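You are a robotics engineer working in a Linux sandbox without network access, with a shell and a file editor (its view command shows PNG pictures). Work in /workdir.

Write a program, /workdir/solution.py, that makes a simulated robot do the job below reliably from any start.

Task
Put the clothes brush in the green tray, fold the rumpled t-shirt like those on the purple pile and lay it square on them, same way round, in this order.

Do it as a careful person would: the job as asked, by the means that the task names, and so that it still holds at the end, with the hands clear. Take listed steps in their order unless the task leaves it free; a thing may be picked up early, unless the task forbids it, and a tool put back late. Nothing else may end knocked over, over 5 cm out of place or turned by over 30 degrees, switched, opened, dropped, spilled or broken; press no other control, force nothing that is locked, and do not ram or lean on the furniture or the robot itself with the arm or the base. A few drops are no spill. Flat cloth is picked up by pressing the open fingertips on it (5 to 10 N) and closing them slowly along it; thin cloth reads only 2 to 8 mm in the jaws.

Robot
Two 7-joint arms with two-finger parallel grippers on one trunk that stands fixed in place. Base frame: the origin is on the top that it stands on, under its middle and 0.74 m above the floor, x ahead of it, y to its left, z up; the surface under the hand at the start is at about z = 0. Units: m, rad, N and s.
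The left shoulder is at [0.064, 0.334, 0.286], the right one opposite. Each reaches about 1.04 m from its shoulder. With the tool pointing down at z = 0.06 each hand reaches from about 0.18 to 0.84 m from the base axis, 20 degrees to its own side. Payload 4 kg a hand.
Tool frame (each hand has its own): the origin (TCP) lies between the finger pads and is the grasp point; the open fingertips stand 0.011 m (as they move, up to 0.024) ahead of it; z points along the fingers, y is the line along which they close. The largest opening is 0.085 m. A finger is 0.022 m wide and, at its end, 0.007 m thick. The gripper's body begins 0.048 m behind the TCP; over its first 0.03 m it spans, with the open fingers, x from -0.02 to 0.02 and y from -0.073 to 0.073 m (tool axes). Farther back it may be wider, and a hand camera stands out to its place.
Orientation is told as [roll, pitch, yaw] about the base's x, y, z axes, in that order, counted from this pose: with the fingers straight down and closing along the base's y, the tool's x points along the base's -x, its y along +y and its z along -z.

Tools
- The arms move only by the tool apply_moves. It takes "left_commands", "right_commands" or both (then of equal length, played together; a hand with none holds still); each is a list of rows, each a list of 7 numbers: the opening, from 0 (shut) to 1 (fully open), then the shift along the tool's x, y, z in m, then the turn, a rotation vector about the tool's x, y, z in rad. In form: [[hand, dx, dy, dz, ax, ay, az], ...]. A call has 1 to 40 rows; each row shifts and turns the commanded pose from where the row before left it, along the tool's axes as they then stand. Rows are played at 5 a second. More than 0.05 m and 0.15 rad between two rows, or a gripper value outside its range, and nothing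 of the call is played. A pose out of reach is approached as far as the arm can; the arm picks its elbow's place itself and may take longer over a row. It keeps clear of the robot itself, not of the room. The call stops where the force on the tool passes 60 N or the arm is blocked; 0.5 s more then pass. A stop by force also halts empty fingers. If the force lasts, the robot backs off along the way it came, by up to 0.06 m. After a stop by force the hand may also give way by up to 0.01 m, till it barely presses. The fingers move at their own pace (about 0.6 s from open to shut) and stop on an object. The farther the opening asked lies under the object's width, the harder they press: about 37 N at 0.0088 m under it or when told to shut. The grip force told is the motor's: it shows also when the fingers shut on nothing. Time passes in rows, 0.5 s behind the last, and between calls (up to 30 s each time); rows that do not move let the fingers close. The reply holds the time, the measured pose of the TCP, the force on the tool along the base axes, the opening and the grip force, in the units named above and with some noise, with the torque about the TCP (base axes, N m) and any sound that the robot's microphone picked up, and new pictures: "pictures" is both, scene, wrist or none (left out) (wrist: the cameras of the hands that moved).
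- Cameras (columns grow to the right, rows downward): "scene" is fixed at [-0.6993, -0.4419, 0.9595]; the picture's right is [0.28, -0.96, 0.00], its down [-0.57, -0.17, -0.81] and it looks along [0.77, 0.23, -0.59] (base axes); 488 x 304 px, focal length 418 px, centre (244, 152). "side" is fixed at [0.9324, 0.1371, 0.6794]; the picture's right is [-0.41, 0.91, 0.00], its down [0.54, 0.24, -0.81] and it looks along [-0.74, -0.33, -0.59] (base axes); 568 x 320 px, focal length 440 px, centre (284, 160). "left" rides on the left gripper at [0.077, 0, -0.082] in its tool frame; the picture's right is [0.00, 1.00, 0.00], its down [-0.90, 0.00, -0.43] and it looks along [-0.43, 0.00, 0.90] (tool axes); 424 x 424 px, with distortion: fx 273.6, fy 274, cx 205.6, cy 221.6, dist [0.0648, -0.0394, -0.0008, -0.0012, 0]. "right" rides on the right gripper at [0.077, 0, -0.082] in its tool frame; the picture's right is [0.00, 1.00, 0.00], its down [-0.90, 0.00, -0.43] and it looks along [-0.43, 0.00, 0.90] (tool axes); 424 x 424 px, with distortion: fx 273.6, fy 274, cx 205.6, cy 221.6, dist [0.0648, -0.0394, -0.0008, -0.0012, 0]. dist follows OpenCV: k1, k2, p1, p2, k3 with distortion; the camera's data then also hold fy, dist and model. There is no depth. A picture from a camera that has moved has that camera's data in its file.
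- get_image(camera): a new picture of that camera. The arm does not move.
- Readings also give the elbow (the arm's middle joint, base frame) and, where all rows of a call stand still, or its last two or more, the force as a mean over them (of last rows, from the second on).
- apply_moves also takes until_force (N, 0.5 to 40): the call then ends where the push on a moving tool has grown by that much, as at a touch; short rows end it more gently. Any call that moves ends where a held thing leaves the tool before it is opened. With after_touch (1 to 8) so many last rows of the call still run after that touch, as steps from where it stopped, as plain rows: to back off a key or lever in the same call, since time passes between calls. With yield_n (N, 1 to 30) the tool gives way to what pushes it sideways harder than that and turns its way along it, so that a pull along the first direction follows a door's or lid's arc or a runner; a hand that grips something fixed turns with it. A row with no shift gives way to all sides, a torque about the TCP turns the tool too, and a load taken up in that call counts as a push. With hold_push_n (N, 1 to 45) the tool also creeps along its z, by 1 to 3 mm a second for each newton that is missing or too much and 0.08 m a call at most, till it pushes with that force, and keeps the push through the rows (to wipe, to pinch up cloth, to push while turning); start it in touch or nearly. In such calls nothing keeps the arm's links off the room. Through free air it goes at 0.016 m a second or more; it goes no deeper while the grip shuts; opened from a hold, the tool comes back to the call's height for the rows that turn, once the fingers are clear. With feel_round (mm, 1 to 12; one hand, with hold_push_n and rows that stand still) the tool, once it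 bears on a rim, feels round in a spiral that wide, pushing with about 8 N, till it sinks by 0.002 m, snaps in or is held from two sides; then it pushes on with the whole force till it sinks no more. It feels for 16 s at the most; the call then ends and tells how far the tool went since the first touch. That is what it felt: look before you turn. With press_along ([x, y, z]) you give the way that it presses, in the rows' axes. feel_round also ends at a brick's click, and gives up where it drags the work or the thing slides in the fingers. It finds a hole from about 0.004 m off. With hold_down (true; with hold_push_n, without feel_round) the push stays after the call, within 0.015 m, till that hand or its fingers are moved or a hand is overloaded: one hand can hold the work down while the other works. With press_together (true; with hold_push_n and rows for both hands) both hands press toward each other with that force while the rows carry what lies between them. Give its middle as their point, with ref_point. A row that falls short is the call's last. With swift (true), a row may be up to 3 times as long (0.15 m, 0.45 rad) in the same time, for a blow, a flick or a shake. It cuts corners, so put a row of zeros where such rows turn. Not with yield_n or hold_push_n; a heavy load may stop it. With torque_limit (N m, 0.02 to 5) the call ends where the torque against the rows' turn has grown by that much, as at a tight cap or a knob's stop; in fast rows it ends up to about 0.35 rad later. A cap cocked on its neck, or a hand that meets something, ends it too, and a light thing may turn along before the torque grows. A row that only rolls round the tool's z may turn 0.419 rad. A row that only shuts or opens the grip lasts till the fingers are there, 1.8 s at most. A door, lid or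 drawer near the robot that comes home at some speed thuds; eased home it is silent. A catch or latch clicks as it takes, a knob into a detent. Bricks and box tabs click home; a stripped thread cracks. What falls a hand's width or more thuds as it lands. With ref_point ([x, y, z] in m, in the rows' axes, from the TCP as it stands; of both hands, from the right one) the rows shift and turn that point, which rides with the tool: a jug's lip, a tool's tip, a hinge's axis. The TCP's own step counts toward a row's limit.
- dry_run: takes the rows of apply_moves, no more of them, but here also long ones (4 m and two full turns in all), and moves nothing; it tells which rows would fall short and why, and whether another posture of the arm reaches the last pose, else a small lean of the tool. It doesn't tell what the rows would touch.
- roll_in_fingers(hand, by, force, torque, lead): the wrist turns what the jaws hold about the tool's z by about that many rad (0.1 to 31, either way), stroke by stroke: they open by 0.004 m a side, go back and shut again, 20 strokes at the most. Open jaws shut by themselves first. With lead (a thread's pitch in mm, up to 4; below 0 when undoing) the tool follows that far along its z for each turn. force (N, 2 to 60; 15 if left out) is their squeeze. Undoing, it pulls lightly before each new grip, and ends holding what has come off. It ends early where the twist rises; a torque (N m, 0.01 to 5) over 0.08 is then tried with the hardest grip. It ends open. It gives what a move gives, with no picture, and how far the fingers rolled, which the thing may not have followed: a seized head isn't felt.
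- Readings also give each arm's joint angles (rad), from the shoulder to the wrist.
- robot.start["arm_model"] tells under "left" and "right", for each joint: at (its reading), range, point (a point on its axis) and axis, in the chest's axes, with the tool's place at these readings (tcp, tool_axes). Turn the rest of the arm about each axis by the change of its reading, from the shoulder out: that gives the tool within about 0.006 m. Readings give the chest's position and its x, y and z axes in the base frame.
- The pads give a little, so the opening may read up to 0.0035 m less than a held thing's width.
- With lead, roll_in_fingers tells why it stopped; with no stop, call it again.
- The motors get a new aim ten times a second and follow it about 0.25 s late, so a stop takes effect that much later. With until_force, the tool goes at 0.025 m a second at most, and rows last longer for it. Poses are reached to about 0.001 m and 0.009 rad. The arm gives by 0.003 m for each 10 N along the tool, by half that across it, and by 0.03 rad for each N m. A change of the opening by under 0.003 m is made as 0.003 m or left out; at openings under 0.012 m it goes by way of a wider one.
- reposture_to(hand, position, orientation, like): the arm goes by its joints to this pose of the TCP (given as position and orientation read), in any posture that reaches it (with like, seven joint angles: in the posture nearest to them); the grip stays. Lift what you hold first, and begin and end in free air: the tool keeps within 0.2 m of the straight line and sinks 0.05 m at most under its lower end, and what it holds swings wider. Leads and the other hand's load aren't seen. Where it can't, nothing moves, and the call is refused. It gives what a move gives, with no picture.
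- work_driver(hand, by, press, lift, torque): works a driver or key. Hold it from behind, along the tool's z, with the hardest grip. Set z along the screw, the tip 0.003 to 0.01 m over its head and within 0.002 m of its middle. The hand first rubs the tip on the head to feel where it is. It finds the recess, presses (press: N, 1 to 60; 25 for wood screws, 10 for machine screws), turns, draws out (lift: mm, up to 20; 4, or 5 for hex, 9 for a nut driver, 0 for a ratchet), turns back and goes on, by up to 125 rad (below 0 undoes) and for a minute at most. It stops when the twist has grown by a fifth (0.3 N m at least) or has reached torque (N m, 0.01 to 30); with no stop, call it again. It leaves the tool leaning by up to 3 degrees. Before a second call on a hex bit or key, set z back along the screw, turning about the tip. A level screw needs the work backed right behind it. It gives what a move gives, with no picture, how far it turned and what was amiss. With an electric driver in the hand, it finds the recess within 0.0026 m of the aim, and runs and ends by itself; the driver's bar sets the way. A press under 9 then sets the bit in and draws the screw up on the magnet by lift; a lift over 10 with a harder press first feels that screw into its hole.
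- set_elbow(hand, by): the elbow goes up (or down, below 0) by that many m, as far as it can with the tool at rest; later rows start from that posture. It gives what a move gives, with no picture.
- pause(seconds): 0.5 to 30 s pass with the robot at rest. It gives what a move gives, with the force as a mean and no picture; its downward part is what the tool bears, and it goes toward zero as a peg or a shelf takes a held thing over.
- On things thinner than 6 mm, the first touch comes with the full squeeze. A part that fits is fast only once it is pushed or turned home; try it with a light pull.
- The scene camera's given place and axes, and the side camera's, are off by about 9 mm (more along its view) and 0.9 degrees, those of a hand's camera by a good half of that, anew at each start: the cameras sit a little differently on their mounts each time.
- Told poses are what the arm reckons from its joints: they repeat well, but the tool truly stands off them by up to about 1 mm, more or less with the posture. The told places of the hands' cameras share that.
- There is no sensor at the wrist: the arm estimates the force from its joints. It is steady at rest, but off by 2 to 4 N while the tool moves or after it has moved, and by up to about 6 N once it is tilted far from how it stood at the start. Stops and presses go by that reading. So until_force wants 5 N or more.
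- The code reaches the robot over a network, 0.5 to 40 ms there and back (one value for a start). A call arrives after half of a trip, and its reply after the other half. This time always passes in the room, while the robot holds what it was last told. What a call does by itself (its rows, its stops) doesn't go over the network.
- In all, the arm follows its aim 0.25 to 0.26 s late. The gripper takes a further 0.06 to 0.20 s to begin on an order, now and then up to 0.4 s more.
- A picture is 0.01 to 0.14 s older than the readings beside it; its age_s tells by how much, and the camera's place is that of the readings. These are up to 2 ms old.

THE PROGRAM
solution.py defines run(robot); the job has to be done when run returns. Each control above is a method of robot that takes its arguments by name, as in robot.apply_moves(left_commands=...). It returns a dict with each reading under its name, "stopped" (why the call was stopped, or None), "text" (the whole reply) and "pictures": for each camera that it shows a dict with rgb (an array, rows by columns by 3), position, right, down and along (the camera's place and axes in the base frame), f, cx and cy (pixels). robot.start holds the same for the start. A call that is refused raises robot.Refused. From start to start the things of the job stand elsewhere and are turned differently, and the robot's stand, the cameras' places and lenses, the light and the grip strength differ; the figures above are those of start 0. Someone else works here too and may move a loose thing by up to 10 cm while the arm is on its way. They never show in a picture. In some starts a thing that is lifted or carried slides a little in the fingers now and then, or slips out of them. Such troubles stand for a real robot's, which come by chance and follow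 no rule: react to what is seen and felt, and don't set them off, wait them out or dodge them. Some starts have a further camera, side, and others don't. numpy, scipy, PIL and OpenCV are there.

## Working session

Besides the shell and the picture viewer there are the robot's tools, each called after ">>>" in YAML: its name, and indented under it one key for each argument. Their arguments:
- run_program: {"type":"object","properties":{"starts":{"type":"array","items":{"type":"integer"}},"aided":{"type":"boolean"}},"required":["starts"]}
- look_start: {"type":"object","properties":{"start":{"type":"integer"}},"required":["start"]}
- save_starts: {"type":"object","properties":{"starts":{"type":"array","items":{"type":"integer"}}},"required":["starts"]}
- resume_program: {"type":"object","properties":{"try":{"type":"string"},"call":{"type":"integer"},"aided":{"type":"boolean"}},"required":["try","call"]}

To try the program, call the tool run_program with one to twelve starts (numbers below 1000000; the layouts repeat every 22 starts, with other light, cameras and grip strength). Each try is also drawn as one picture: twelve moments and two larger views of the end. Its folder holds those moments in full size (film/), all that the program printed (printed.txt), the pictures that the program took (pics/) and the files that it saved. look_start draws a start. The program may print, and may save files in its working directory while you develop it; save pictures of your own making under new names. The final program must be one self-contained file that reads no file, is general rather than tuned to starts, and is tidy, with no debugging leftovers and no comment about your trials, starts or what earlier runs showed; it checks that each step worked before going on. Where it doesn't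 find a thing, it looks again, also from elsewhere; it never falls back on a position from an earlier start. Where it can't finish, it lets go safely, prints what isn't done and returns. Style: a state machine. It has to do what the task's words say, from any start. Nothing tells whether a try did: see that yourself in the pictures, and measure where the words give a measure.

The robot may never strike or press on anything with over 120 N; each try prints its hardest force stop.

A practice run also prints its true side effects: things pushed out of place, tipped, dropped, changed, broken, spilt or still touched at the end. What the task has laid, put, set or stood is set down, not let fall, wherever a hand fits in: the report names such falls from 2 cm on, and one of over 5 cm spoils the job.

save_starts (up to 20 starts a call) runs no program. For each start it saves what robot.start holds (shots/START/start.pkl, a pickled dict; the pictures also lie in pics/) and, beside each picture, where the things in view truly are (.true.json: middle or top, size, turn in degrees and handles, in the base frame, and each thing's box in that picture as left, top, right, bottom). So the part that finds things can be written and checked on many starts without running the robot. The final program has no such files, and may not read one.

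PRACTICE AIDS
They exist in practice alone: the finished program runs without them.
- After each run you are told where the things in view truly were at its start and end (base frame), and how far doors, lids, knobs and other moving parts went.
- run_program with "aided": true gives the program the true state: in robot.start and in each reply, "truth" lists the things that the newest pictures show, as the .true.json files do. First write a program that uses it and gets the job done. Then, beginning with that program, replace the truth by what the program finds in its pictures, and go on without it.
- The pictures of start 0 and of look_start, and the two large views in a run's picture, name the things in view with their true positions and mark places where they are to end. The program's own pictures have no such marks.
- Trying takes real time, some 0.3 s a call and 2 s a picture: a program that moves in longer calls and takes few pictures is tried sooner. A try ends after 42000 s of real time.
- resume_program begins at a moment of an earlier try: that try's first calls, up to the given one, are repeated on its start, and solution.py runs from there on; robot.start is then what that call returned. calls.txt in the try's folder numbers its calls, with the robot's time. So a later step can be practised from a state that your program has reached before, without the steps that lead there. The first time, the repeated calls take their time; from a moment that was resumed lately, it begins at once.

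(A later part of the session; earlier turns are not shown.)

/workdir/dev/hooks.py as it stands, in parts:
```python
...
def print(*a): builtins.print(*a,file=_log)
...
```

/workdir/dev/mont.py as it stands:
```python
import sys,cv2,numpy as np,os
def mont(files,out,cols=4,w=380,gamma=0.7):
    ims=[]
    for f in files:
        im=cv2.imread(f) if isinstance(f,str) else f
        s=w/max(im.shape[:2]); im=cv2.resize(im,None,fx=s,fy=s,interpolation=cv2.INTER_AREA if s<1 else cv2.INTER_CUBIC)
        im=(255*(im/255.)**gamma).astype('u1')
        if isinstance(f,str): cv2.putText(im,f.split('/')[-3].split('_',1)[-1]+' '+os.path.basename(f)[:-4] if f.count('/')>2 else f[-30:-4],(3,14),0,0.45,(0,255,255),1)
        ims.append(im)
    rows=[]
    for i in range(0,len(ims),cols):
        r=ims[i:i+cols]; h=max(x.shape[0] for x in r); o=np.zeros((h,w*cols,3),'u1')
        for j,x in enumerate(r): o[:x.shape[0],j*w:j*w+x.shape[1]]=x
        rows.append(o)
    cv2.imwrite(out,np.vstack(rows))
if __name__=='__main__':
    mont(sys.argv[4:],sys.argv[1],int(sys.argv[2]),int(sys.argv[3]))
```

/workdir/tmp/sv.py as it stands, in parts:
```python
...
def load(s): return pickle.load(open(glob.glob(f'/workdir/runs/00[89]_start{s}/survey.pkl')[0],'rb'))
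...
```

```bash
cd /workdir && for d in runs/033_start*; do echo "$d"; awk '/== stack/{buf=""} {buf=buf"\n"$0} END{print buf}' $d/log.txt | sed '/== check_stack/q' | grep -v repost | cut -c1-170 | tail -16; done 2>/dev/null | grep -v '^$' | awk '/start179/{skip=1;next} /^runs/{skip=0} !skip' | head -190
```

```text
runs/033_start176
== stack t 407.6
   t411.3 +0.7 r1 n1 l [0.218 -0.301 0.393] F[1 -1 -1] w85.1 dq[0.0 -0.0 0.0]  
  pile (0.275,-0.518) -17 tray (0.267,0.164)
  plan left (0.306,-0.165) -> (0.213,-0.442) lean 0.52 max 0.92 end 0.55 cost 2.04
  plan right (0.404,-0.186) -> (0.177,-0.544) lean 0.26 max 0.26 end 0.26 cost 2.04
picture 7 stack 2.0
   t426.0 +1.1 r1 n1 l [0.253 -0.130 0.134] F[1 0 -2] w52.2 dq[-0.0 0.0 -0.0] r [0.434 -0.192 0.134] F[2 1 2] w52.5 dq[-0.0 -0.0 -0.0]  
   t427.4 +1.4 r1 n4 l [0.301 -0.164 0.054] F[0 1 -2] w52.2 dq[0.0 -0.0 0.0] r [0.407 -0.186 0.054] F[0 0 2] w52.5 dq[-0.0 0.0 -0.0]  
   t428.5 +1.1 r15 n3 l [0.301 -0.165 0.027] F[1 1 2] w52.5 dq[-0.0 0.0 -0.0] r [0.407 -0.186 0.026] F[1 -0 8] w52.9 dq[-0.0 0.0 -0.0]  
   t436.4 +7.9 r241 n5 l [0.301 -0.165 0.029] F[2 1 4] w6.3 dq[-0.0 0.0 -0.0] r [0.407 -0.187 0.029] F[1 0 9] w6.3 dq[-0.0 0.0 -0.0]  
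   t444.5 +8.1 r234 n38 l [0.215 -0.442 0.108] F[1 -1 1] w5.2 dq[0.2 -0.9 1.0] r [0.177 -0.543 0.107] F[2 0 2] w5.9 dq[0.5 -0.6 0.2]  
   t445.6 +1.1 r34 n1 l [0.213 -0.442 0.108] F[1 -1 0] w24.1 dq[0.2 -0.9 1.0] r [0.177 -0.543 0.108] F[1 0 1] w24.1 dq[0.5 -0.6 0.2]  
   t446.4 +0.8 r16 n1 l [0.213 -0.443 0.112] F[1 -2 0] w24.1 dq[0.2 -0.9 1.0] r [0.177 -0.544 0.112] F[1 -0 1] w24.1 dq[0.5 -0.6 0.2]  
   t447.5 +1.1 r22 n3 l [0.247 -0.395 0.222] F[0 -1 0] w24.1 dq[0.3 -0.9 0.9] r [0.169 -0.570 0.222] F[1 0 0] w24.1 dq[0.6 -0.7 0.1]  
== check_stack t 447.5
runs/033_start182
== stack t 1343.4
   t1346.9 +0.7 r1 n1 l [0.182 -0.073 0.411] F[2 -0 -1] w84.7 dq[0.1 -0.1 0.0]  
  pile (0.264,-0.048) -130 tray (0.622,-0.446)
  plan left (0.461,-0.226) -> (0.271,0.045) lean 0.39 max 0.55 end 0.55 cost 1.60
  plan right (0.546,-0.278) -> (0.359,-0.015) lean 0.13 max 0.13 end 0.13 cost 1.60
picture 29 stack 1.6
   t1361.5 +1.1 r1 n1 l [0.422 -0.203 0.134] F[2 -1 -1] w51.9 dq[0.0 -0.1 0.1] r [0.560 -0.286 0.134] F[1 1 1] w52.5 dq[-0.0 0.0 -0.0]  
   t1362.9 +1.4 r1 n3 l [0.458 -0.224 0.054] F[2 1 0] w51.9 dq[0.0 -0.0 0.0] r [0.547 -0.278 0.053] F[1 1 2] w52.5 dq[-0.0 0.0 -0.0]  
   t1364.0 +1.1 r8 n3 l [0.458 -0.225 0.027] F[2 -0 4] w51.9 dq[0.0 -0.0 0.0] r [0.548 -0.278 0.025] F[-1 1 7] w52.5 dq[-0.0 0.0 -0.0]  
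   t1367.4 +3.4 r53 n5 l [0.458 -0.226 0.030] F[3 -2 4] w6.4 dq[0.0 -0.0 0.0] r [0.549 -0.278 0.029] F[0 1 7] w6.4 dq[-0.0 0.0 -0.0]  
   t1374.2 +6.8 r99 n31 l [0.271 0.045 0.107] F[2 -2 0] w5.2 dq[-0.0 0.0 -0.0] r [0.358 -0.015 0.105] F[0 -0 2] w6.4 dq[-0.2 0.3 -0.2]  
   t1375.3 +1.1 r16 n1 l [0.272 0.044 0.107] F[2 -2 1] w24.4 dq[-0.0 0.0 -0.0] r [0.358 -0.015 0.106] F[1 0 2] w24.4 dq[-0.2 0.3 -0.2]  
   t1376.0 +0.7 r8 n1 l [0.272 0.045 0.112] F[2 -1 -1] w24.4 dq[-0.0 0.0 -0.0] r [0.357 -0.015 0.110] F[1 0 0] w24.4 dq[-0.2 0.3 -0.2]  
   t1377.3 +1.3 r11 n4 l [0.213 0.041 0.222] F[1 -2 -1] w24.4 dq[0.1 -0.2 0.0] r [0.351 -0.045 0.220] F[1 0 1] w24.4 dq[-0.3 0.3 -0.1]  
== check_stack t 1377.3
runs/033_start188
== stack t 528.0
   t532.0 +0.7 r0 n1 l [0.322 0.118 0.399] F[0 1 -0] w85.3 dq[-0.0 0.0 -0.0]  
  pile (0.274,-0.041) -159 tray (0.628,-0.446)
  plan left (0.474,-0.243) -> (0.345,0.045) lean 0.52 max 0.77 end 0.64 cost 2.60
  plan right (0.539,-0.319) -> (0.374,-0.060) lean 0.26 max 0.33 end 0.26 cost 2.60
picture 10 stack 2.6
   t540.9 +1.1 r1 n1 l [0.435 -0.198 0.135] F[-0 1 -0] w52.6 dq[0.0 0.0 -0.0] r [0.560 -0.343 0.134] F[4 -2 2] w52.6 dq[-0.0 0.0 -0.0]  
   t542.3 +1.4 r4 n3 l [0.471 -0.239 0.055] F[0 1 -0] w52.6 dq[-0.0 0.0 -0.0] r [0.541 -0.321 0.054] F[3 -0 1] w52.6 dq[-0.0 0.0 -0.0]  
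   t543.4 +1.1 r10 n3 l [0.471 -0.240 0.027] F[1 2 4] w52.6 dq[-0.0 0.0 -0.1] r [0.541 -0.322 0.026] F[2 -2 7] w52.9 dq[-0.0 0.0 -0.0]  
   t550.9 +7.5 r138 n5 l [0.472 -0.241 0.031] F[2 -1 5] w6.1 dq[-0.0 0.0 -0.1] r [0.542 -0.322 0.030] F[5 -2 6] w6.8 dq[-0.0 0.0 -0.0]  
   t558.2 +7.3 r124 n34 l [0.345 0.045 0.107] F[0 0 -1] w4.7 dq[0.5 -0.7 0.5] r [0.373 -0.060 0.107] F[3 -1 3] w6.5 dq[-0.2 0.2 -0.2]  
   t559.4 +1.2 r17 n1 l [0.345 0.045 0.107] F[0 0 -1] w24.1 dq[0.5 -0.7 0.5] r [0.373 -0.060 0.107] F[2 -0 2] w24.5 dq[-0.2 0.2 -0.2]  
   t560.1 +0.7 r10 n1 l [0.345 0.045 0.111] F[1 -1 -2] w24.1 dq[0.5 -0.7 0.5] r [0.373 -0.060 0.111] F[4 -2 1] w24.5 dq[-0.2 0.2 -0.2]  
   t561.5 +1.4 r15 n4 l [0.338 0.101 0.221] F[0 -0 -1] w24.1 dq[0.6 -0.7 0.1] r [0.359 -0.096 0.221] F[4 -1 2] w24.5 dq[-0.2 0.2 -0.0]  
== check_stack t 561.5
runs/033_start189
== stack t 445.3
   t457.7 +1.3 r1 n1 l [0.216 -0.008 0.411] F[-1 0 -2] w85.3 dq[0.1 -0.1 0.0]  
  pile (0.220,-0.063) -126 tray (0.741,-0.503)
  plan left (0.540,-0.208) -> (0.223,0.035) lean 0.52 max 0.64 end 0.55 cost 3.70
  plan right (0.476,-0.286) -> (0.317,-0.020) lean 0.26 max 0.33 end 0.33 cost 3.70
picture 7 stack 3.7
   t472.6 +1.1 r1 n1 l [0.578 -0.163 0.134] F[-1 0 -2] w52.0 dq[0.0 -0.0 0.0] r [0.458 -0.310 0.134] F[-2 1 1] w52.0 dq[0.0 -0.0 0.0]  
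   t474.0 +1.4 r1 n3 l [0.543 -0.205 0.055] F[-2 -1 -2] w52.0 dq[0.0 -0.1 0.1] r [0.474 -0.288 0.053] F[0 1 1] w52.0 dq[-0.1 0.1 -0.1]  
   t475.2 +1.2 r13 n3 l [0.544 -0.205 0.028] F[-2 -1 3] w52.0 dq[0.0 -0.1 0.1] r [0.476 -0.287 0.026] F[-0 1 6] w52.0 dq[-0.1 0.1 -0.2]  
   t478.5 +3.3 r72 n5 l [0.543 -0.206 0.031] F[-3 0 4] w6.8 dq[0.0 -0.1 0.1] r [0.476 -0.288 0.030] F[1 -1 7] w6.0 dq[-0.1 0.1 -0.2]  
   t486.9 +8.4 r180 n38 l [0.223 0.035 0.108] F[-1 -2 0] w6.0 dq[-0.7 1.0 -0.7] r [0.317 -0.019 0.106] F[-2 -0 3] w5.2 dq[-0.3 0.4 -0.3]  
   t487.8 +0.9 r17 n1 l [0.223 0.036 0.107] F[-0 -1 -0] w24.0 dq[-0.7 1.0 -0.7] r [0.317 -0.019 0.106] F[-3 1 1] w24.4 dq[-0.3 0.4 -0.3]  
   t488.5 +0.7 r13 n1 l [0.224 0.035 0.111] F[-0 -1 -1] w24.0 dq[-0.7 1.0 -0.7] r [0.318 -0.020 0.112] F[-2 -0 0] w24.4 dq[-0.3 0.4 -0.3]  
   t489.9 +1.4 r20 n4 l [0.169 0.053 0.222] F[0 -2 -1] w24.0 dq[-0.9 1.0 0.0] r [0.337 -0.041 0.222] F[-1 1 1] w24.4 dq[-0.4 0.5 -0.2]  
== check_stack t 489.9
runs/033_start190
== stack t 1876.5
   t1888.7 +1.4 r1 n1 l [0.529 0.297 0.411] F[-1 1 1] w85.1 dq[0.0 0.0 -0.0]  
  pile (0.518,0.387) 116 tray (0.178,-0.098)
  plan left (0.433,0.214) -> (0.597,0.341) lean 0.00 max 0.40 end 0.40 cost 3.86
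  plan right (0.423,0.115) -> (0.506,0.284) lean 0.65 max 0.85 end 0.65 cost 3.86
picture 40 stack 3.9
   t1902.1 +1.1 r1 n1 l [0.433 0.214 0.132] F[-0 0 2] w52.5 dq[-0.0 0.0 -0.0] r [0.415 0.042 0.134] F[-1 2 4] w51.8 dq[-0.0 0.0 -0.0]  
   t1903.4 +1.3 r1 n3 l [0.433 0.215 0.052] F[-1 1 3] w52.5 dq[-0.0 0.0 -0.0] r [0.422 0.109 0.054] F[-2 2 3] w51.8 dq[-0.1 0.1 -0.0]  
   t1904.6 +1.2 r7 n3 l [0.434 0.215 0.024] F[-1 1 8] w52.8 dq[-0.0 0.0 -0.0] r [0.422 0.109 0.027] F[-2 3 7] w52.5 dq[-0.1 0.1 0.0]  
   t1912.3 +7.7 r96 n5 l [0.435 0.214 0.028] F[-2 1 11] w7.0 dq[-0.0 0.0 -0.0] r [0.423 0.110 0.029] F[-2 3 9] w6.4 dq[-0.1 0.1 0.0]  
   t1920.0 +7.7 r110 n34 l [0.597 0.341 0.104] F[-1 2 2] w5.1 dq[0.1 -0.1 0.1] r [0.506 0.284 0.107] F[-2 4 4] w5.1 dq[0.3 -0.7 1.1]  
   t1920.9 +0.9 r15 n1 l [0.597 0.341 0.105] F[-0 3 2] w24.0 dq[0.1 -0.1 0.1] r [0.506 0.284 0.106] F[-1 3 3] w24.0 dq[0.3 -0.7 1.1]  
   t1921.6 +0.7 r9 n1 l [0.597 0.341 0.108] F[-2 2 1] w24.0 dq[0.1 -0.1 0.1] r [0.507 0.285 0.111] F[-2 2 2] w24.3 dq[0.3 -0.7 1.1]  
   t1923.7 +2.1 r10 n4 l [0.579 0.379 0.218] F[-2 0 2] w24.0 dq[0.0 -0.0 0.0] r [0.447 0.255 0.221] F[-1 3 3] w24.0 dq[0.4 -0.8 1.0]  
== check_stack t 1923.7
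runs/033_start191
== stack t 376.9
   t380.5 +0.7 r1 n1 l [0.544 0.379 0.399] F[-2 -0 -1] w84.8 dq[-0.0 0.0 -0.0]  
  pile (0.688,0.387) 129 tray (0.211,-0.173)
  plan left (0.374,0.131) -> (0.778,0.356) lean 0.00 max 0.20 end 0.20 cost 4.11
  plan right (0.274,0.143) -> (0.698,0.284) lean 0.78 max 0.94 end 0.78 cost 4.11
picture 7 stack 4.1
   t393.3 +1.5 r1 n1 l [0.374 0.131 0.132] F[0 -1 -0] w52.0 dq[0.0 -0.0 0.0] r [0.212 0.125 0.134] F[-1 2 -0] w52.5 dq[-0.0 -0.0 0.0]  
   t394.8 +1.5 r1 n4 l [0.373 0.131 0.052] F[-1 -1 2] w52.0 dq[0.0 -0.0 0.0] r [0.267 0.143 0.053] F[-2 -0 -1] w52.5 dq[0.1 -0.1 0.1]  
   t395.9 +1.1 r20 n3 l [0.374 0.131 0.025] F[-2 0 6] w52.0 dq[0.0 -0.0 0.0] r [0.268 0.144 0.025] F[0 0 5] w52.5 dq[0.1 -0.1 0.1]  
   t403.4 +7.5 r217 n5 l [0.376 0.131 0.028] F[-1 -1 9] w6.1 dq[0.0 -0.0 0.0] r [0.267 0.144 0.028] F[-2 1 5] w8.3 dq[0.1 -0.1 0.1]  
   t411.5 +8.1 r225 n37 l [0.778 0.355 0.104] F[-1 0 1] w5.1 dq[-0.1 0.3 -0.3] r [0.699 0.284 0.107] F[-2 0 1] w7.7 dq[-0.1 0.3 -0.5]  
   t412.4 +0.9 r28 n1 l [0.778 0.355 0.104] F[-1 0 1] w24.3 dq[-0.1 0.3 -0.3] r [0.699 0.284 0.106] F[-2 0 0] w23.7 dq[-0.1 0.3 -0.4]  
   t413.1 +0.7 r19 n1 l [0.779 0.356 0.109] F[-1 1 -0] w24.3 dq[-0.1 0.3 -0.3] r [0.699 0.284 0.111] F[-2 1 -0] w23.7 dq[-0.1 0.3 -0.5]  
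   t414.4 +1.3 r27 n4 l [0.765 0.373 0.218] F[-2 -1 -1] w24.3 dq[-0.1 0.3 -0.3] r [0.638 0.235 0.220] F[-3 1 1] w23.7 dq[-0.1 0.2 -0.4]  
== check_stack t 414.4
runs/033_start192
== stack t 367.1
   t379.9 +1.1 r1 n1 l [0.212 -0.349 0.393] F[-1 0 1] w84.8 dq[0.0 -0.0 0.0]  
  pile (0.234,-0.531) 12 tray (0.193,0.128)
  plan left (0.325,-0.181) -> (0.148,-0.492) lean 0.65 max 0.85 end 0.75 cost 2.36
  plan right (0.425,-0.183) -> (0.160,-0.599) lean 0.13 max 0.13 end 0.13 cost 2.36
picture 6 stack 2.4
   t401.8 +1.2 r1 n1 l [0.252 -0.157 0.134] F[-0 2 1] w52.0 dq[0.0 -0.0 0.0] r [0.440 -0.184 0.133] F[-2 -3 0] w52.0 dq[-0.0 0.0 -0.0]  
   t403.3 +1.5 r1 n4 l [0.319 -0.180 0.054] F[0 2 0] w52.0 dq[0.0 -0.0 0.0] r [0.426 -0.183 0.053] F[-2 -0 -0] w52.0 dq[-0.0 0.0 -0.0]  
   t404.4 +1.1 r16 n3 l [0.319 -0.181 0.027] F[-1 4 6] w52.0 dq[0.0 0.0 -0.0] r [0.426 -0.183 0.025] F[-2 -1 4] w52.0 dq[-0.0 0.0 -0.0]  
   t411.9 +7.5 r246 n5 l [0.319 -0.182 0.030] F[1 2 6] w7.6 dq[-0.0 0.0 -0.0] r [0.428 -0.183 0.029] F[-2 -3 8] w6.8 dq[-0.0 0.0 -0.0]  
   t419.2 +7.3 r227 n33 l [0.148 -0.492 0.107] F[-2 -2 -1] w4.8 dq[0.3 -0.7 1.2] r [0.159 -0.599 0.106] F[-1 -1 0] w6.4 dq[0.4 -0.6 0.3]  
   t424.7 +5.5 r153 n1 l [0.148 -0.492 0.107] F[-2 0 1] w23.6 dq[0.3 -0.7 1.2] r [0.159 -0.599 0.106] F[-1 -2 -0] w24.4 dq[0.4 -0.6 0.3]  
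   t425.8 +1.1 r28 n2 l [0.151 -0.491 0.110] F[-4 -1 -0] w23.6 dq[0.3 -0.9 1.5] r [0.160 -0.599 0.110] F[-1 -2 -1] w24.4 dq[0.4 -0.6 0.3]  
   t427.2 +1.4 r22 n4 l [0.204 -0.412 0.219] F[-3 -1 1] w23.6 dq[0.5 -1.1 1.5] r [0.163 -0.613 0.221] F[-2 -0 -1] w24.4 dq[0.5 -0.6 0.1]  
== check_stack t 427.2
runs/033_start193
== stack t 445.7
   t449.1 +0.7 r1 n1 r [0.508 0.208 0.393] F[-2 0 -0] w85.1 dq[-0.0 0.0 -0.0]  
  pile (0.565,0.407) 169 tray (0.173,-0.112)
  plan left (0.456,0.202) -> (0.655,0.445) lean 0.39 max 0.44 end 0.44 cost 2.32
  plan right (0.375,0.144) -> (0.625,0.341) lean 0.39 max 0.70 end 0.70 cost 2.32
picture 8 stack 2.3
   t459.3 +1.1 r1 n1 l [0.493 0.228 0.134] F[1 2 1] w52.4 dq[0.0 -0.0 0.0] r [0.338 0.117 0.135] F[1 0 -2] w52.0 dq[-0.0 0.0 -0.0]  
   t460.5 +1.2 r1 n3 l [0.459 0.204 0.054] F[1 1 1] w52.4 dq[0.0 -0.0 0.0] r [0.372 0.142 0.055] F[-0 2 0] w52.0 dq[0.0 -0.1 0.1]  
   t461.6 +1.1 r16 n3 l [0.459 0.204 0.026] F[-1 2 6] w52.4 dq[0.0 -0.0 0.0] r [0.372 0.142 0.027] F[-0 -1 4] w52.4 dq[0.1 -0.1 0.3]  
   t468.6 +7.0 r216 n5 l [0.461 0.204 0.030] F[1 1 8] w6.8 dq[0.0 -0.0 0.0] r [0.372 0.142 0.030] F[1 1 4] w5.9 dq[0.1 -0.1 0.3]  
   t475.2 +6.6 r175 n29 l [0.654 0.444 0.108] F[-0 1 2] w6.5 dq[-0.1 0.2 -0.2] r [0.625 0.341 0.106] F[-2 0 -2] w4.9 dq[-0.0 0.0 -0.0]  
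   t476.3 +1.1 r27 n1 l [0.654 0.444 0.108] F[-0 2 1] w24.5 dq[-0.1 0.2 -0.2] r [0.625 0.341 0.106] F[-0 0 -2] w23.9 dq[-0.0 0.0 -0.0]  
   t477.0 +0.7 r15 n1 l [0.655 0.445 0.112] F[0 1 1] w24.5 dq[-0.1 0.2 -0.2] r [0.625 0.341 0.111] F[0 0 -2] w23.9 dq[-0.0 0.0 -0.0]  
   t478.5 +1.5 r24 n4 l [0.642 0.490 0.222] F[1 2 -0] w24.5 dq[-0.1 0.2 -0.2] r [0.560 0.311 0.221] F[-1 -0 -1] w23.9 dq[-0.0 0.0 -0.0]  
== check_stack t 478.5
runs/033_start194
== stack t 499.9
   t509.8 +1.1 r1 n1 r [0.282 -0.330 0.411] F[2 -1 2] w85.3 dq[0.0 -0.0 -0.0]  
  pile (0.273,-0.411) -33 tray (0.204,0.134)
  plan left (0.292,0.010) -> (0.228,-0.321) lean 0.13 max 0.81 end 0.13 cost 2.94
  plan right (0.374,-0.048) -> (0.179,-0.417) lean 0.65 max 0.75 end 0.75 cost 2.94
picture 10 stack 2.9
   t521.6 +1.1 r1 n1 l [0.279 0.018 0.133] F[2 -1 0] w52.1 dq[0.0 -0.0 0.0] r [0.421 -0.108 0.134] F[-0 -0 1] w52.4 dq[-0.0 0.0 -0.0]  
   t523.0 +1.4 r1 n4 l [0.291 0.011 0.053] F[1 1 2] w52.1 dq[-0.0 0.0 -0.0] r [0.379 -0.051 0.054] F[0 0 2] w52.4 dq[-0.0 -0.0 -0.0]  
   t524.1 +1.1 r11 n3 l [0.291 0.011 0.025] F[1 1 6] w52.4 dq[-0.0 0.0 -0.1] r [0.380 -0.051 0.026] F[1 -1 7] w52.4 dq[-0.0 0.0 -0.0]  
   t532.1 +8.0 r164 n5 l [0.292 0.009 0.029] F[0 -3 6] w7.1 dq[-0.0 0.0 -0.1] r [0.381 -0.050 0.029] F[0 0 7] w6.5 dq[-0.0 0.0 -0.0]  
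   t540.6 +8.5 r124 n39 l [0.229 -0.321 0.106] F[3 1 0] w6.8 dq[0.1 -0.2 0.2] r [0.179 -0.417 0.106] F[2 0 3] w5.3 dq[0.5 -0.7 0.2]  
   t541.7 +1.1 r21 n1 l [0.229 -0.321 0.106] F[2 1 0] w23.6 dq[0.1 -0.2 0.2] r [0.179 -0.417 0.106] F[1 1 2] w23.9 dq[0.5 -0.7 0.2]  
   t542.4 +0.7 r14 n1 l [0.229 -0.322 0.111] F[1 0 -2] w23.6 dq[0.1 -0.2 0.2] r [0.179 -0.417 0.110] F[2 -0 1] w24.5 dq[0.5 -0.7 0.2]  
   t543.7 +1.3 r17 n4 l [0.236 -0.309 0.220] F[-1 -1 1] w23.6 dq[0.1 -0.2 0.2] r [0.153 -0.480 0.222] F[2 -1 1] w24.5 dq[0.6 -0.8 0.1]  
== check_stack t 543.7
runs/033_start195
== stack t 435.9
   t439.5 +0.7 r1 n1 r [0.191 0.006 0.411] F[1 -1 -2] w85.2 dq[-0.1 0.0 -0.0]  
  pile (0.222,0.027) -22 tray (0.198,0.632)
  plan left (0.478,-0.120) -> (0.117,0.014) lean 0.13 max 0.61 end 0.24 cost 2.36
  plan right (0.576,-0.138) -> (0.170,0.103) lean 0.13 max 0.42 end 0.42 cost 2.36
picture 8 stack 2.4
   t454.2 +1.1 r1 n1 l [0.467 -0.090 0.133] F[-2 3 3] w51.9 dq[0.0 -0.0 0.0] r [0.587 -0.167 0.134] F[0 0 -2] w52.5 dq[0.0 -0.0 0.0]  
   t455.5 +1.3 r1 n3 l [0.476 -0.119 0.053] F[-2 -0 1] w51.9 dq[-0.1 0.1 -0.1] r [0.577 -0.137 0.053] F[2 0 -1] w52.5 dq[0.1 -0.1 0.1]  
   t456.6 +1.1 r14 n3 l [0.476 -0.120 0.026] F[-4 1 6] w52.5 dq[-0.1 0.1 -0.1] r [0.577 -0.138 0.026] F[-1 -0 3] w52.5 dq[0.0 -0.1 0.1]  
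   t464.2 +7.6 r230 n5 l [0.477 -0.121 0.029] F[-1 -1 7] w7.2 dq[-0.1 0.1 -0.1] r [0.578 -0.137 0.029] F[1 -0 3] w8.4 dq[0.1 -0.1 0.1]  
   t471.2 +7.0 r160 n32 l [0.118 0.014 0.106] F[-0 -1 2] w6.0 dq[-0.5 0.7 -0.4] r [0.170 0.103 0.106] F[1 -1 -2] w5.7 dq[-0.3 0.4 -0.3]  
   t472.1 +0.9 r18 n1 l [0.118 0.014 0.106] F[-0 0 2] w24.0 dq[-0.5 0.7 -0.4] r [0.170 0.103 0.106] F[2 0 -1] w24.3 dq[-0.3 0.4 -0.3]  
   t472.8 +0.7 r15 n1 l [0.118 0.014 0.110] F[-1 0 1] w24.0 dq[-0.5 0.7 -0.4] r [0.170 0.103 0.110] F[1 -0 -1] w24.3 dq[-0.3 0.4 -0.3]  
   t474.6 +1.8 r19 n3 l [0.092 0.009 0.219] F[-2 1 3] w24.0 dq[-0.6 0.8 -0.2] r [0.215 0.101 0.219] F[1 0 0] w24.3 dq[-0.3 0.4 -0.2]  
== check_stack t 474.6
runs/033_start196
== stack t 473.8
   t484.4 +1.3 r1 n1 r [0.223 -0.482 0.411] F[-0 -1 1] w85.1 dq[-0.0 0.0 0.0]  
  pile (0.217,-0.492) 4 tray (0.205,0.148)
  plan left (0.267,-0.147) -> (0.137,-0.442) lean 0.52 max 0.77 end 0.64 cost 2.16
  plan right (0.367,-0.148) -> (0.135,-0.551) lean 0.26 max 0.26 end 0.26 cost 2.16
picture 8 stack 2.2
   t498.0 +1.2 r1 n1 l [0.208 -0.121 0.134] F[1 -0 -0] w52.4 dq[-0.0 0.0 -0.0] r [0.398 -0.149 0.134] F[0 -0 -0] w52.4 dq[-0.0 0.0 -0.0]  
   t499.4 +1.4 r1 n4 l [0.263 -0.146 0.055] F[-1 -1 0] w52.4 dq[0.0 -0.0 0.0] r [0.370 -0.147 0.054] F[1 0 1] w52.4 dq[-0.0 0.0 -0.0]  
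   t500.5 +1.1 r12 n3 l [0.262 -0.147 0.027] F[-1 0 8] w52.8 dq[-0.0 0.0 -0.0] r [0.370 -0.147 0.027] F[0 -1 6] w52.4 dq[-0.0 0.0 -0.0]  
   t507.8 +7.3 r167 n5 l [0.262 -0.148 0.030] F[-0 -1 7] w6.4 dq[-0.0 0.0 -0.0] r [0.372 -0.147 0.030] F[1 -0 7] w7.3 dq[-0.0 0.0 -0.0]  
   t515.5 +7.7 r154 n35 l [0.137 -0.442 0.107] F[0 -2 0] w4.8 dq[0.3 -0.8 1.0] r [0.135 -0.551 0.107] F[2 -0 -1] w6.4 dq[0.5 -0.7 0.3]  
   t516.6 +1.1 r26 n1 l [0.137 -0.442 0.107] F[-0 -2 0] w24.0 dq[0.3 -0.8 1.0] r [0.135 -0.551 0.107] F[1 -1 -1] w24.4 dq[0.5 -0.7 0.3]  
   t517.8 +1.2 r19 n2 l [0.142 -0.442 0.109] F[1 -2 1] w24.0 dq[0.3 -0.9 1.2] r [0.135 -0.551 0.111] F[1 -0 -2] w24.4 dq[0.5 -0.7 0.3]  
   t519.1 +1.3 r17 n4 l [0.208 -0.382 0.220] F[1 -3 2] w24.0 dq[0.4 -1.1 1.1] r [0.137 -0.579 0.221] F[1 -0 -1] w24.4 dq[0.6 -0.7 0.1]  
== check_stack t 519.1
```

```bash
cd /workdir && cat tmp/off.py; cat tmp/t_l3.py; cat runs/033_start179/log.txt | grep -v '^   t' | head -40; ls runs/033_start179; ls shots/3 shots/3/pics; cat shots/3/pics/*scene.true.json | head -c 2500
```

```text
import glob,pickle,json,sys,time
sys.path.insert(0,'/workdir/dev')
from mont import mont
for f in sorted(glob.glob('/workdir/dev/src/[1-5]*.py')): exec(compile(open(f).read(),f,'exec'))
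np.set_printoptions(precision=3,suppress=True,linewidth=200)
def load(s): return pickle.load(open(glob.glob(f'/workdir/runs/00[89]_start{s}/survey.pkl')[0],'rb'))
def truth(s):
    T={}
    for c in('scene','side','left','right'):
        for t in json.load(open(f'/workdir/shots/{s}/pics/000_{c}.true.json'))['things']:
            n=t['name']
            if n.startswith('folded') and t['centre'][2]<0.05: continue
            T.setdefault(n,{}).update(t)
    return T
def toolpose(p):
    y=p['right']; x=-0.902*p['down']-0.431*p['along']; R=np.stack([x,y,np.cross(x,y)],1); return p['position']-R@CAMERA_IN_TOOL,R
def views(s):
    V=load(s); P=[r['pictures'][h] for h,r in V]; white={h:table_colour([p for p,(g,_) in zip(P[:12],V) if g==h]) for h in HANDS}; out=[]
    for i,(h,r) in enumerate(V):
        o=P[i^1] if i<12 else P[0 if h=='right' else 1]
        balls=np.vstack([body(h,posture(h,*toolpose(P[i]))[0])[:9],body(OTHER[h],posture(OTHER[h],*toolpose(o))[0],0.1),MAST_BALLS])
        out.append(View(P[i],balls,0.085,white[h]))
    return out
def px(z): i=(np.asarray(z)-CORNER)/CELL; return np.int32(np.round(np.stack([i.imag,i.real],-1)))
def poly(im,z,col,closed_=True): cv2.polylines(im,[px(z)],closed_,col,1)
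def edge(im,m,col): cv2.drawContours(im,cv2.findContours(m.astype('u1'),cv2.RETR_LIST,cv2.CHAIN_APPROX_NONE)[0],-1,col,1)
def up(im): return np.ascontiguousarray(im[::-1,::-1])
PAL=np.array([(0,0,0),(200,200,200),(90,140,170),(140,30,140),(40,160,40),(0,140,255),(120,60,30)],'u1')
def true_site(s):
    site=Site(); site.__dict__.update(pickle.load(open('/workdir/tmp/sites2.pkl','rb'))[s])
    T=truth(s); p=T['folded school t-shirt']; t=T['green tray']; tc=t.get('centre',t.get('top'))
    site.arrange(Box(complex(*p['centre'][:2]),np.exp(1j*np.radians(p['yaw']+90)),.229,.189),Box(complex(*tc[:2]),np.exp(1j*np.radians(t['yaw']+90)),.212,.132)); return site
def cloth_of(f):
    m,e,h,p,t=pickle.load(open(f,'rb')); u=lambda b:np.unpackbits(b)[:GRID.size].reshape(GRID.shape).astype(bool)
    return Cloth(u(m),u(e),u(h))
def state(run,s,n):
    f=(f'/workdir/runs/{run}_start{s}' if run!='m' else f'/workdir/tmp/m_start{s}')+f'/m_{n:02d}.pkl'; p,t=pickle.load(open(f,'rb'))[3:]
    site=true_site(s%22); site.arrange(Box(**p),Box(**t)); return cloth_of(f),site
exec(open('/workdir/tmp/off.py').read())
ims=[]
for s in map(int,sys.argv[1:]):
    site=true_site(s); T=truth(s)
    im=np.zeros(GRID.shape+(3,),'u1'); im[site.surface]=(150,150,150); im[site.room>0.02]=(200,200,200); im[site.furniture<0]=(30,60,110); im[site.tall<0]=(0,0,120)
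    im[(site.room>0.02)&(site.ease['left']<1)]=(170,230,170); im[(site.room>0.02)&(site.ease['right']<1)]=(170,200,250); im[(site.room>0.02)&(site.ease['right']<1)&(site.ease['left']<1)]=(255,255,255)
    im[site.pile.mask()]=(140,30,140); im[site.tray.mask()]=(40,160,40); poly(im,np.array([site.pile.centre,site.pile.centre+0.15*site.pile.along]),(0,255,255))
    for b in (0j,*BASE.values()): im[np.abs(GRID-b)<0.05]=(0,0,0)
    poly(im,0.9+0.5j-1*OUTLINE*1j*-1,(0,255,255))
    ims.append(cv2.resize(up(im)[20:330,30:520],None,fx=1.8,fy=1.8)); print(s,site.pile,site.tray,{k:(v.get('centre') or v.get('middle') or v.get('top')) for k,v in T.items()})
cv2.imwrite('/workdir/tmp/a.png',np.hstack(ims))
== survey t 0.0
mount [-2 -1 -8 2 -5 1]
mount [2 0 -2 1 2 0]
  pile (0.217,0.093) 157 tray (0.162,-0.511)
== take_brush t 55.0
  brush (0.207,0.085) 0.149 x 0.044 top 0.096 in tray 0.412 0.557
  aim (0.000,0.002)
== place_brush t 83.0
== check_brush t 99.0
  brush (0.161,-0.509) 0.152 x 0.045 top 0.034 in tray 0.076 0.026
== inspect t 103.0
shirt area 0.0335 box 0.249 x 0.185 print 0.0000 views 1 (0.209,-0.222)
No room was found to fold the shirt in.
== survey t 114.3
mount [-2 -1 -8 1 -4 2]
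mount [1 -1 -5 1 3 1]
  pile (0.219,0.093) 158 tray (0.162,-0.508)
== inspect t 162.6
shirt area 0.0334 box 0.252 x 0.185 print 0.0000 views 1 (0.208,-0.222)
No room was found to fold the shirt in.
== survey t 170.0
mount [-2 -1 -8 2 -5 2]
mount [1 -0 -3 1 3 1]
  pile (0.217,0.094) 157 tray (0.162,-0.510)
== inspect t 222.4
shirt area 0.0334 box 0.248 x 0.184 print 0.0000 views 1 (0.208,-0.222)
No room was found to fold the shirt in.
Not done: fold the t-shirt; lay it on the pile
calls.txt
film.png
log.txt
m_01.pkl
printed.txt
solution.py
shots/3:
pics
start.pkl

shots/3/pics:
000_left.json
000_left.png
000_left.true.json
000_right.json
000_right.png
000_right.true.json
000_scene.json
000_scene.png
000_scene.true.json
000_side.json
000_side.png
000_side.true.json
{"time_s": 0.0, "things": [{"name": "clothes brush", "centre": [0.209, 0.086, 0.079], "size": [0.042, 0.15, 0.034], "yaw": 78.0, "tilt": 0, "foot_top_z": [0.062, 0.096], "box": [150, 144, 192, 189]}, {"name": "green tray", "top": [0.164, -0.516, 0.004], "size": [0.118, 0.198], "yaw": 119.0}, {"name": "small t-shirt", "centre": [0.205, -0.221, 0.026], "corners": [[0.318, -0.253, 0.005], [0.265, -0.14, 0.031], [0.103, -0.134, 0.007], [0.175, -0.332, 0.008]], "top_z": 0.073, "own_corners": [[0.187, -0.216, 0.001], [0.223, -0.272, 0.001], [0.247, -0.307, 0.005], [0.136, -0.15, 0.001]], "lies_open": 0.24, "neck": [0.21, -0.336, 0.001], "box": [236, 175, 308, 232]}, {"name": "green tray", "centre": [0.164, -0.516, 0.013], "size": [0.13, 0.21, 0.025], "yaw": 119.0, "tilt": 0, "foot_top_z": [0.0, 0.025], "box": [355, 204, 448, 289]}, {"name": "folded school t-shirt", "centre": [0.217, 0.092, 0.052], "size": [0.189, 0.229, 0.021], "yaw": 67.0, "tilt": 0, "foot_top_z": [0.042, 0.062], "box": [124, 140, 218, 206]}, {"name":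 "folded school t-shirt", "centre": [0.218, 0.098, 0.031], "size": [0.189, 0.229, 0.021], "yaw": 68.0, "tilt": 0, "foot_top_z": [0.018, 0.043], "box": [124, 167, 217, 207]}]}
```

View /workdir/runs/033_start179/film.png

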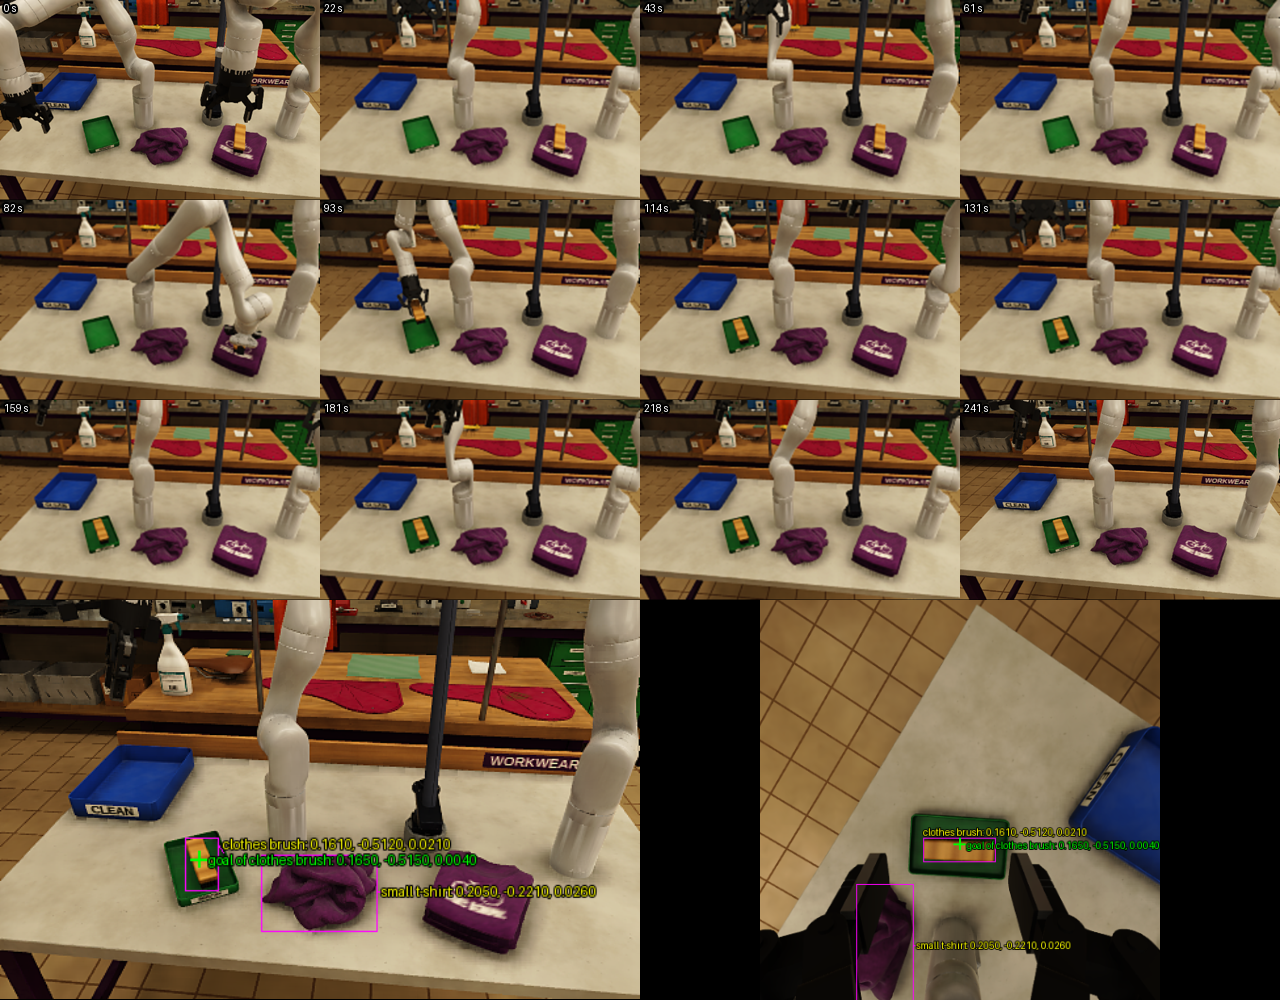

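```bash
cd /workdir && python3 tmp/t_l3.py 3 14
```

```text
Traceback (most recent call last):
  File "/workdir/tmp/t_l3.py", line 4, in <module>
    site=true_site(s); T=truth(s)
  File "<string>", line 30, in true_site
FileNotFoundError: [Errno 2] No such file or directory: '/workdir/tmp/sites2.pkl'
```

View /workdir/tmp/a.png

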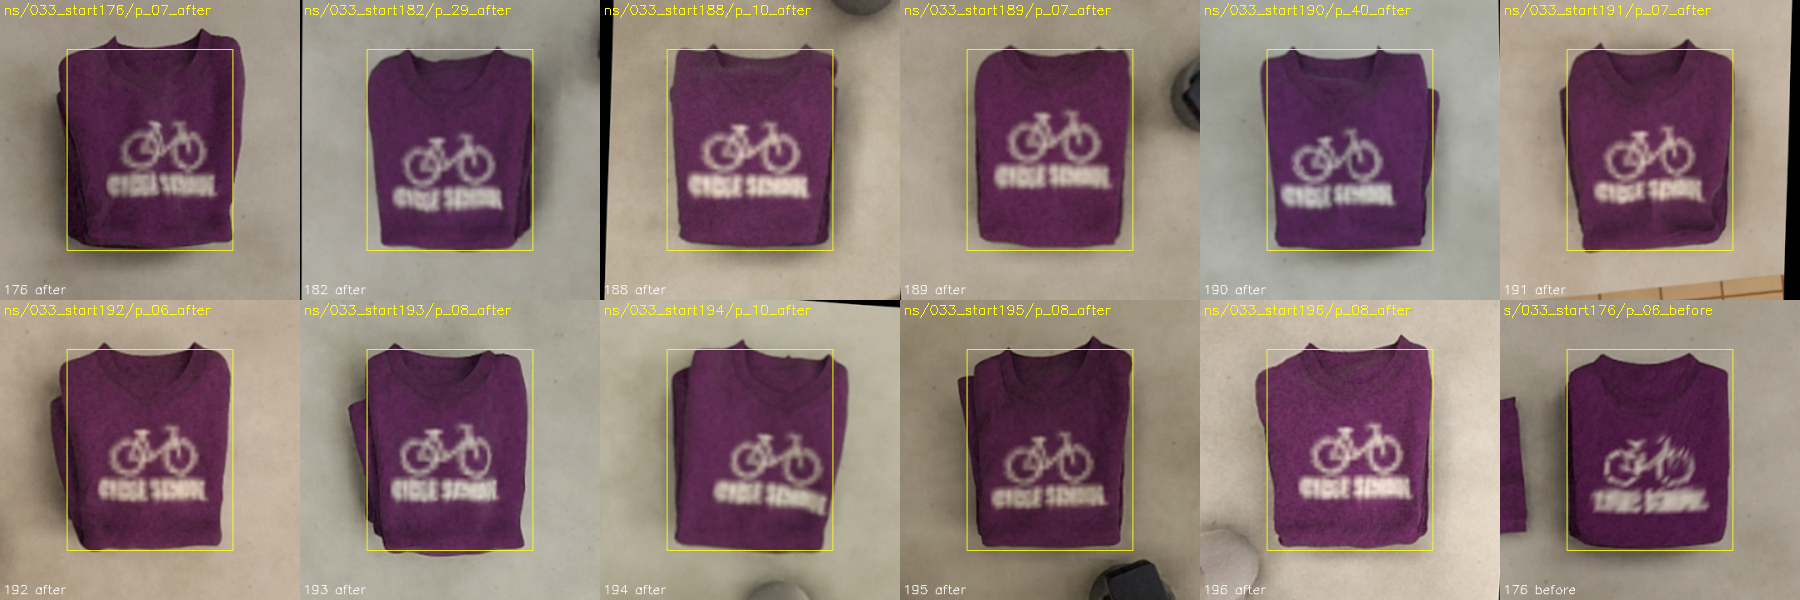

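```bash
cd /workdir && grep -l sites2 tmp/*.py dev/*.py; cat tmp/t_tall.py; ls runs/00[89]_start*/survey.pkl | wc -l; ls -la tmp/*.pkl; df -h /workdir | tail -1; python3 -c "
import pickle
S=pickle.load(open('tmp/sites_plain.pkl','rb')); print(S[3].keys())"
```

```text
tmp/off.py
tmp/t_tall.py
exec(open('/workdir/tmp/off.py').read())
ims=[]; out={}
for s in range(22):
    V=views(s); site=Site(); site.chart(V[:12]); out[s]=dict(site.__dict__)
    rgb=np.zeros(GRID.shape+(3,),'u1')
    for v in V[:12]:
        k=(v.from_above()!=UNSEEN)&(rgb.sum(-1)==0); rgb[k]=v.from_above(0,v.picture['rgb'])[k][:,::-1]
    edge(rgb,site.tall<0,(0,0,255)); edge(rgb,site.furniture<0,(255,0,0))
    if s in(0,1,2,3,4,10,12,14,19): ims.append(up(rgb))
pickle.dump(out,open('/workdir/tmp/sites2.pkl','wb'))
mont(ims,'/workdir/tmp/a.png',3,550,0.7)
22
-rw-r--r-- 1 agent agent   82385 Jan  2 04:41 tmp/T2_a.pkl
-rw-r--r-- 1 agent agent   89227 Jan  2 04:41 tmp/T2_b.pkl
-rw-r--r-- 1 agent agent    1533 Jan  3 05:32 tmp/big.pkl
-rw-r--r-- 1 agent agent    7496 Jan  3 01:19 tmp/cal3_030.pkl
-rw-r--r-- 1 agent agent    6064 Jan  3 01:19 tmp/cal3_031.pkl
-rw-r--r-- 1 agent agent    3693 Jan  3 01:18 tmp/cal_030.pkl
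-rw-r--r-- 1 agent agent    3693 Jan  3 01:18 tmp/cal_031.pkl
-rw-r--r-- 1 agent agent   22112 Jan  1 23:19 tmp/close.pkl
-rw-r--r-- 1 agent agent   10040 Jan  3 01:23 tmp/fit_new.pkl
-rw-r--r-- 1 agent agent   10016 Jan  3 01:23 tmp/fit_old.pkl
-rw-r--r-- 1 agent agent   24988 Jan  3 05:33 tmp/kinds.pkl
-rw-r--r-- 1 agent agent 9365512 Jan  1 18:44 tmp/maps.pkl
-rw-r--r-- 1 agent agent 9686710 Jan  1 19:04 tmp/sites_plain.pkl
-rw-r--r-- 1 agent agent 1100459 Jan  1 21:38 tmp/state81.pkl
/dev/vda        252G  2.5G   79G   3% /
dict_keys(['surface', 'furniture', 'pile', 'tray', 'brush', 'heap'])
```

```bash
cd /workdir && sed -i "s#/workdir/tmp/sites2.pkl#/tmp/sites2.pkl#" tmp/off.py tmp/t_tall.py && python3 tmp/t_tall.py && python3 tmp/t_l3.py 3 14
```

```text
3 Box(centre=(0.217+0.092j), along=np.complex128(-0.9205048534524404+0.39073112848927377j), length=0.229, width=0.189) Box(centre=(0.164-0.516j), along=np.complex128(-0.8746197071393959-0.48480962024633695j), length=0.212, width=0.132) {'clothes brush': [0.209, 0.086, 0.079], 'green tray': [0.164, -0.516, 0.013], 'small t-shirt': [0.205, -0.221, 0.026], 'folded school t-shirt': [0.217, 0.092, 0.052]}
14 Box(centre=(0.515+0.391j), along=np.complex128(-0.4383711467890775+0.8987940462991669j), length=0.229, width=0.189) Box(centre=(0.178-0.1j), along=np.complex128(-0.5735764363510462+0.8191520442889917j), length=0.212, width=0.132) {'clothes brush': [0.505, 0.391, 0.079], 'green tray': [0.178, -0.1, 0.013], 'small t-shirt': [0.327, 0.144, 0.026], 'folded school t-shirt': [0.515, 0.391, 0.052]}
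```

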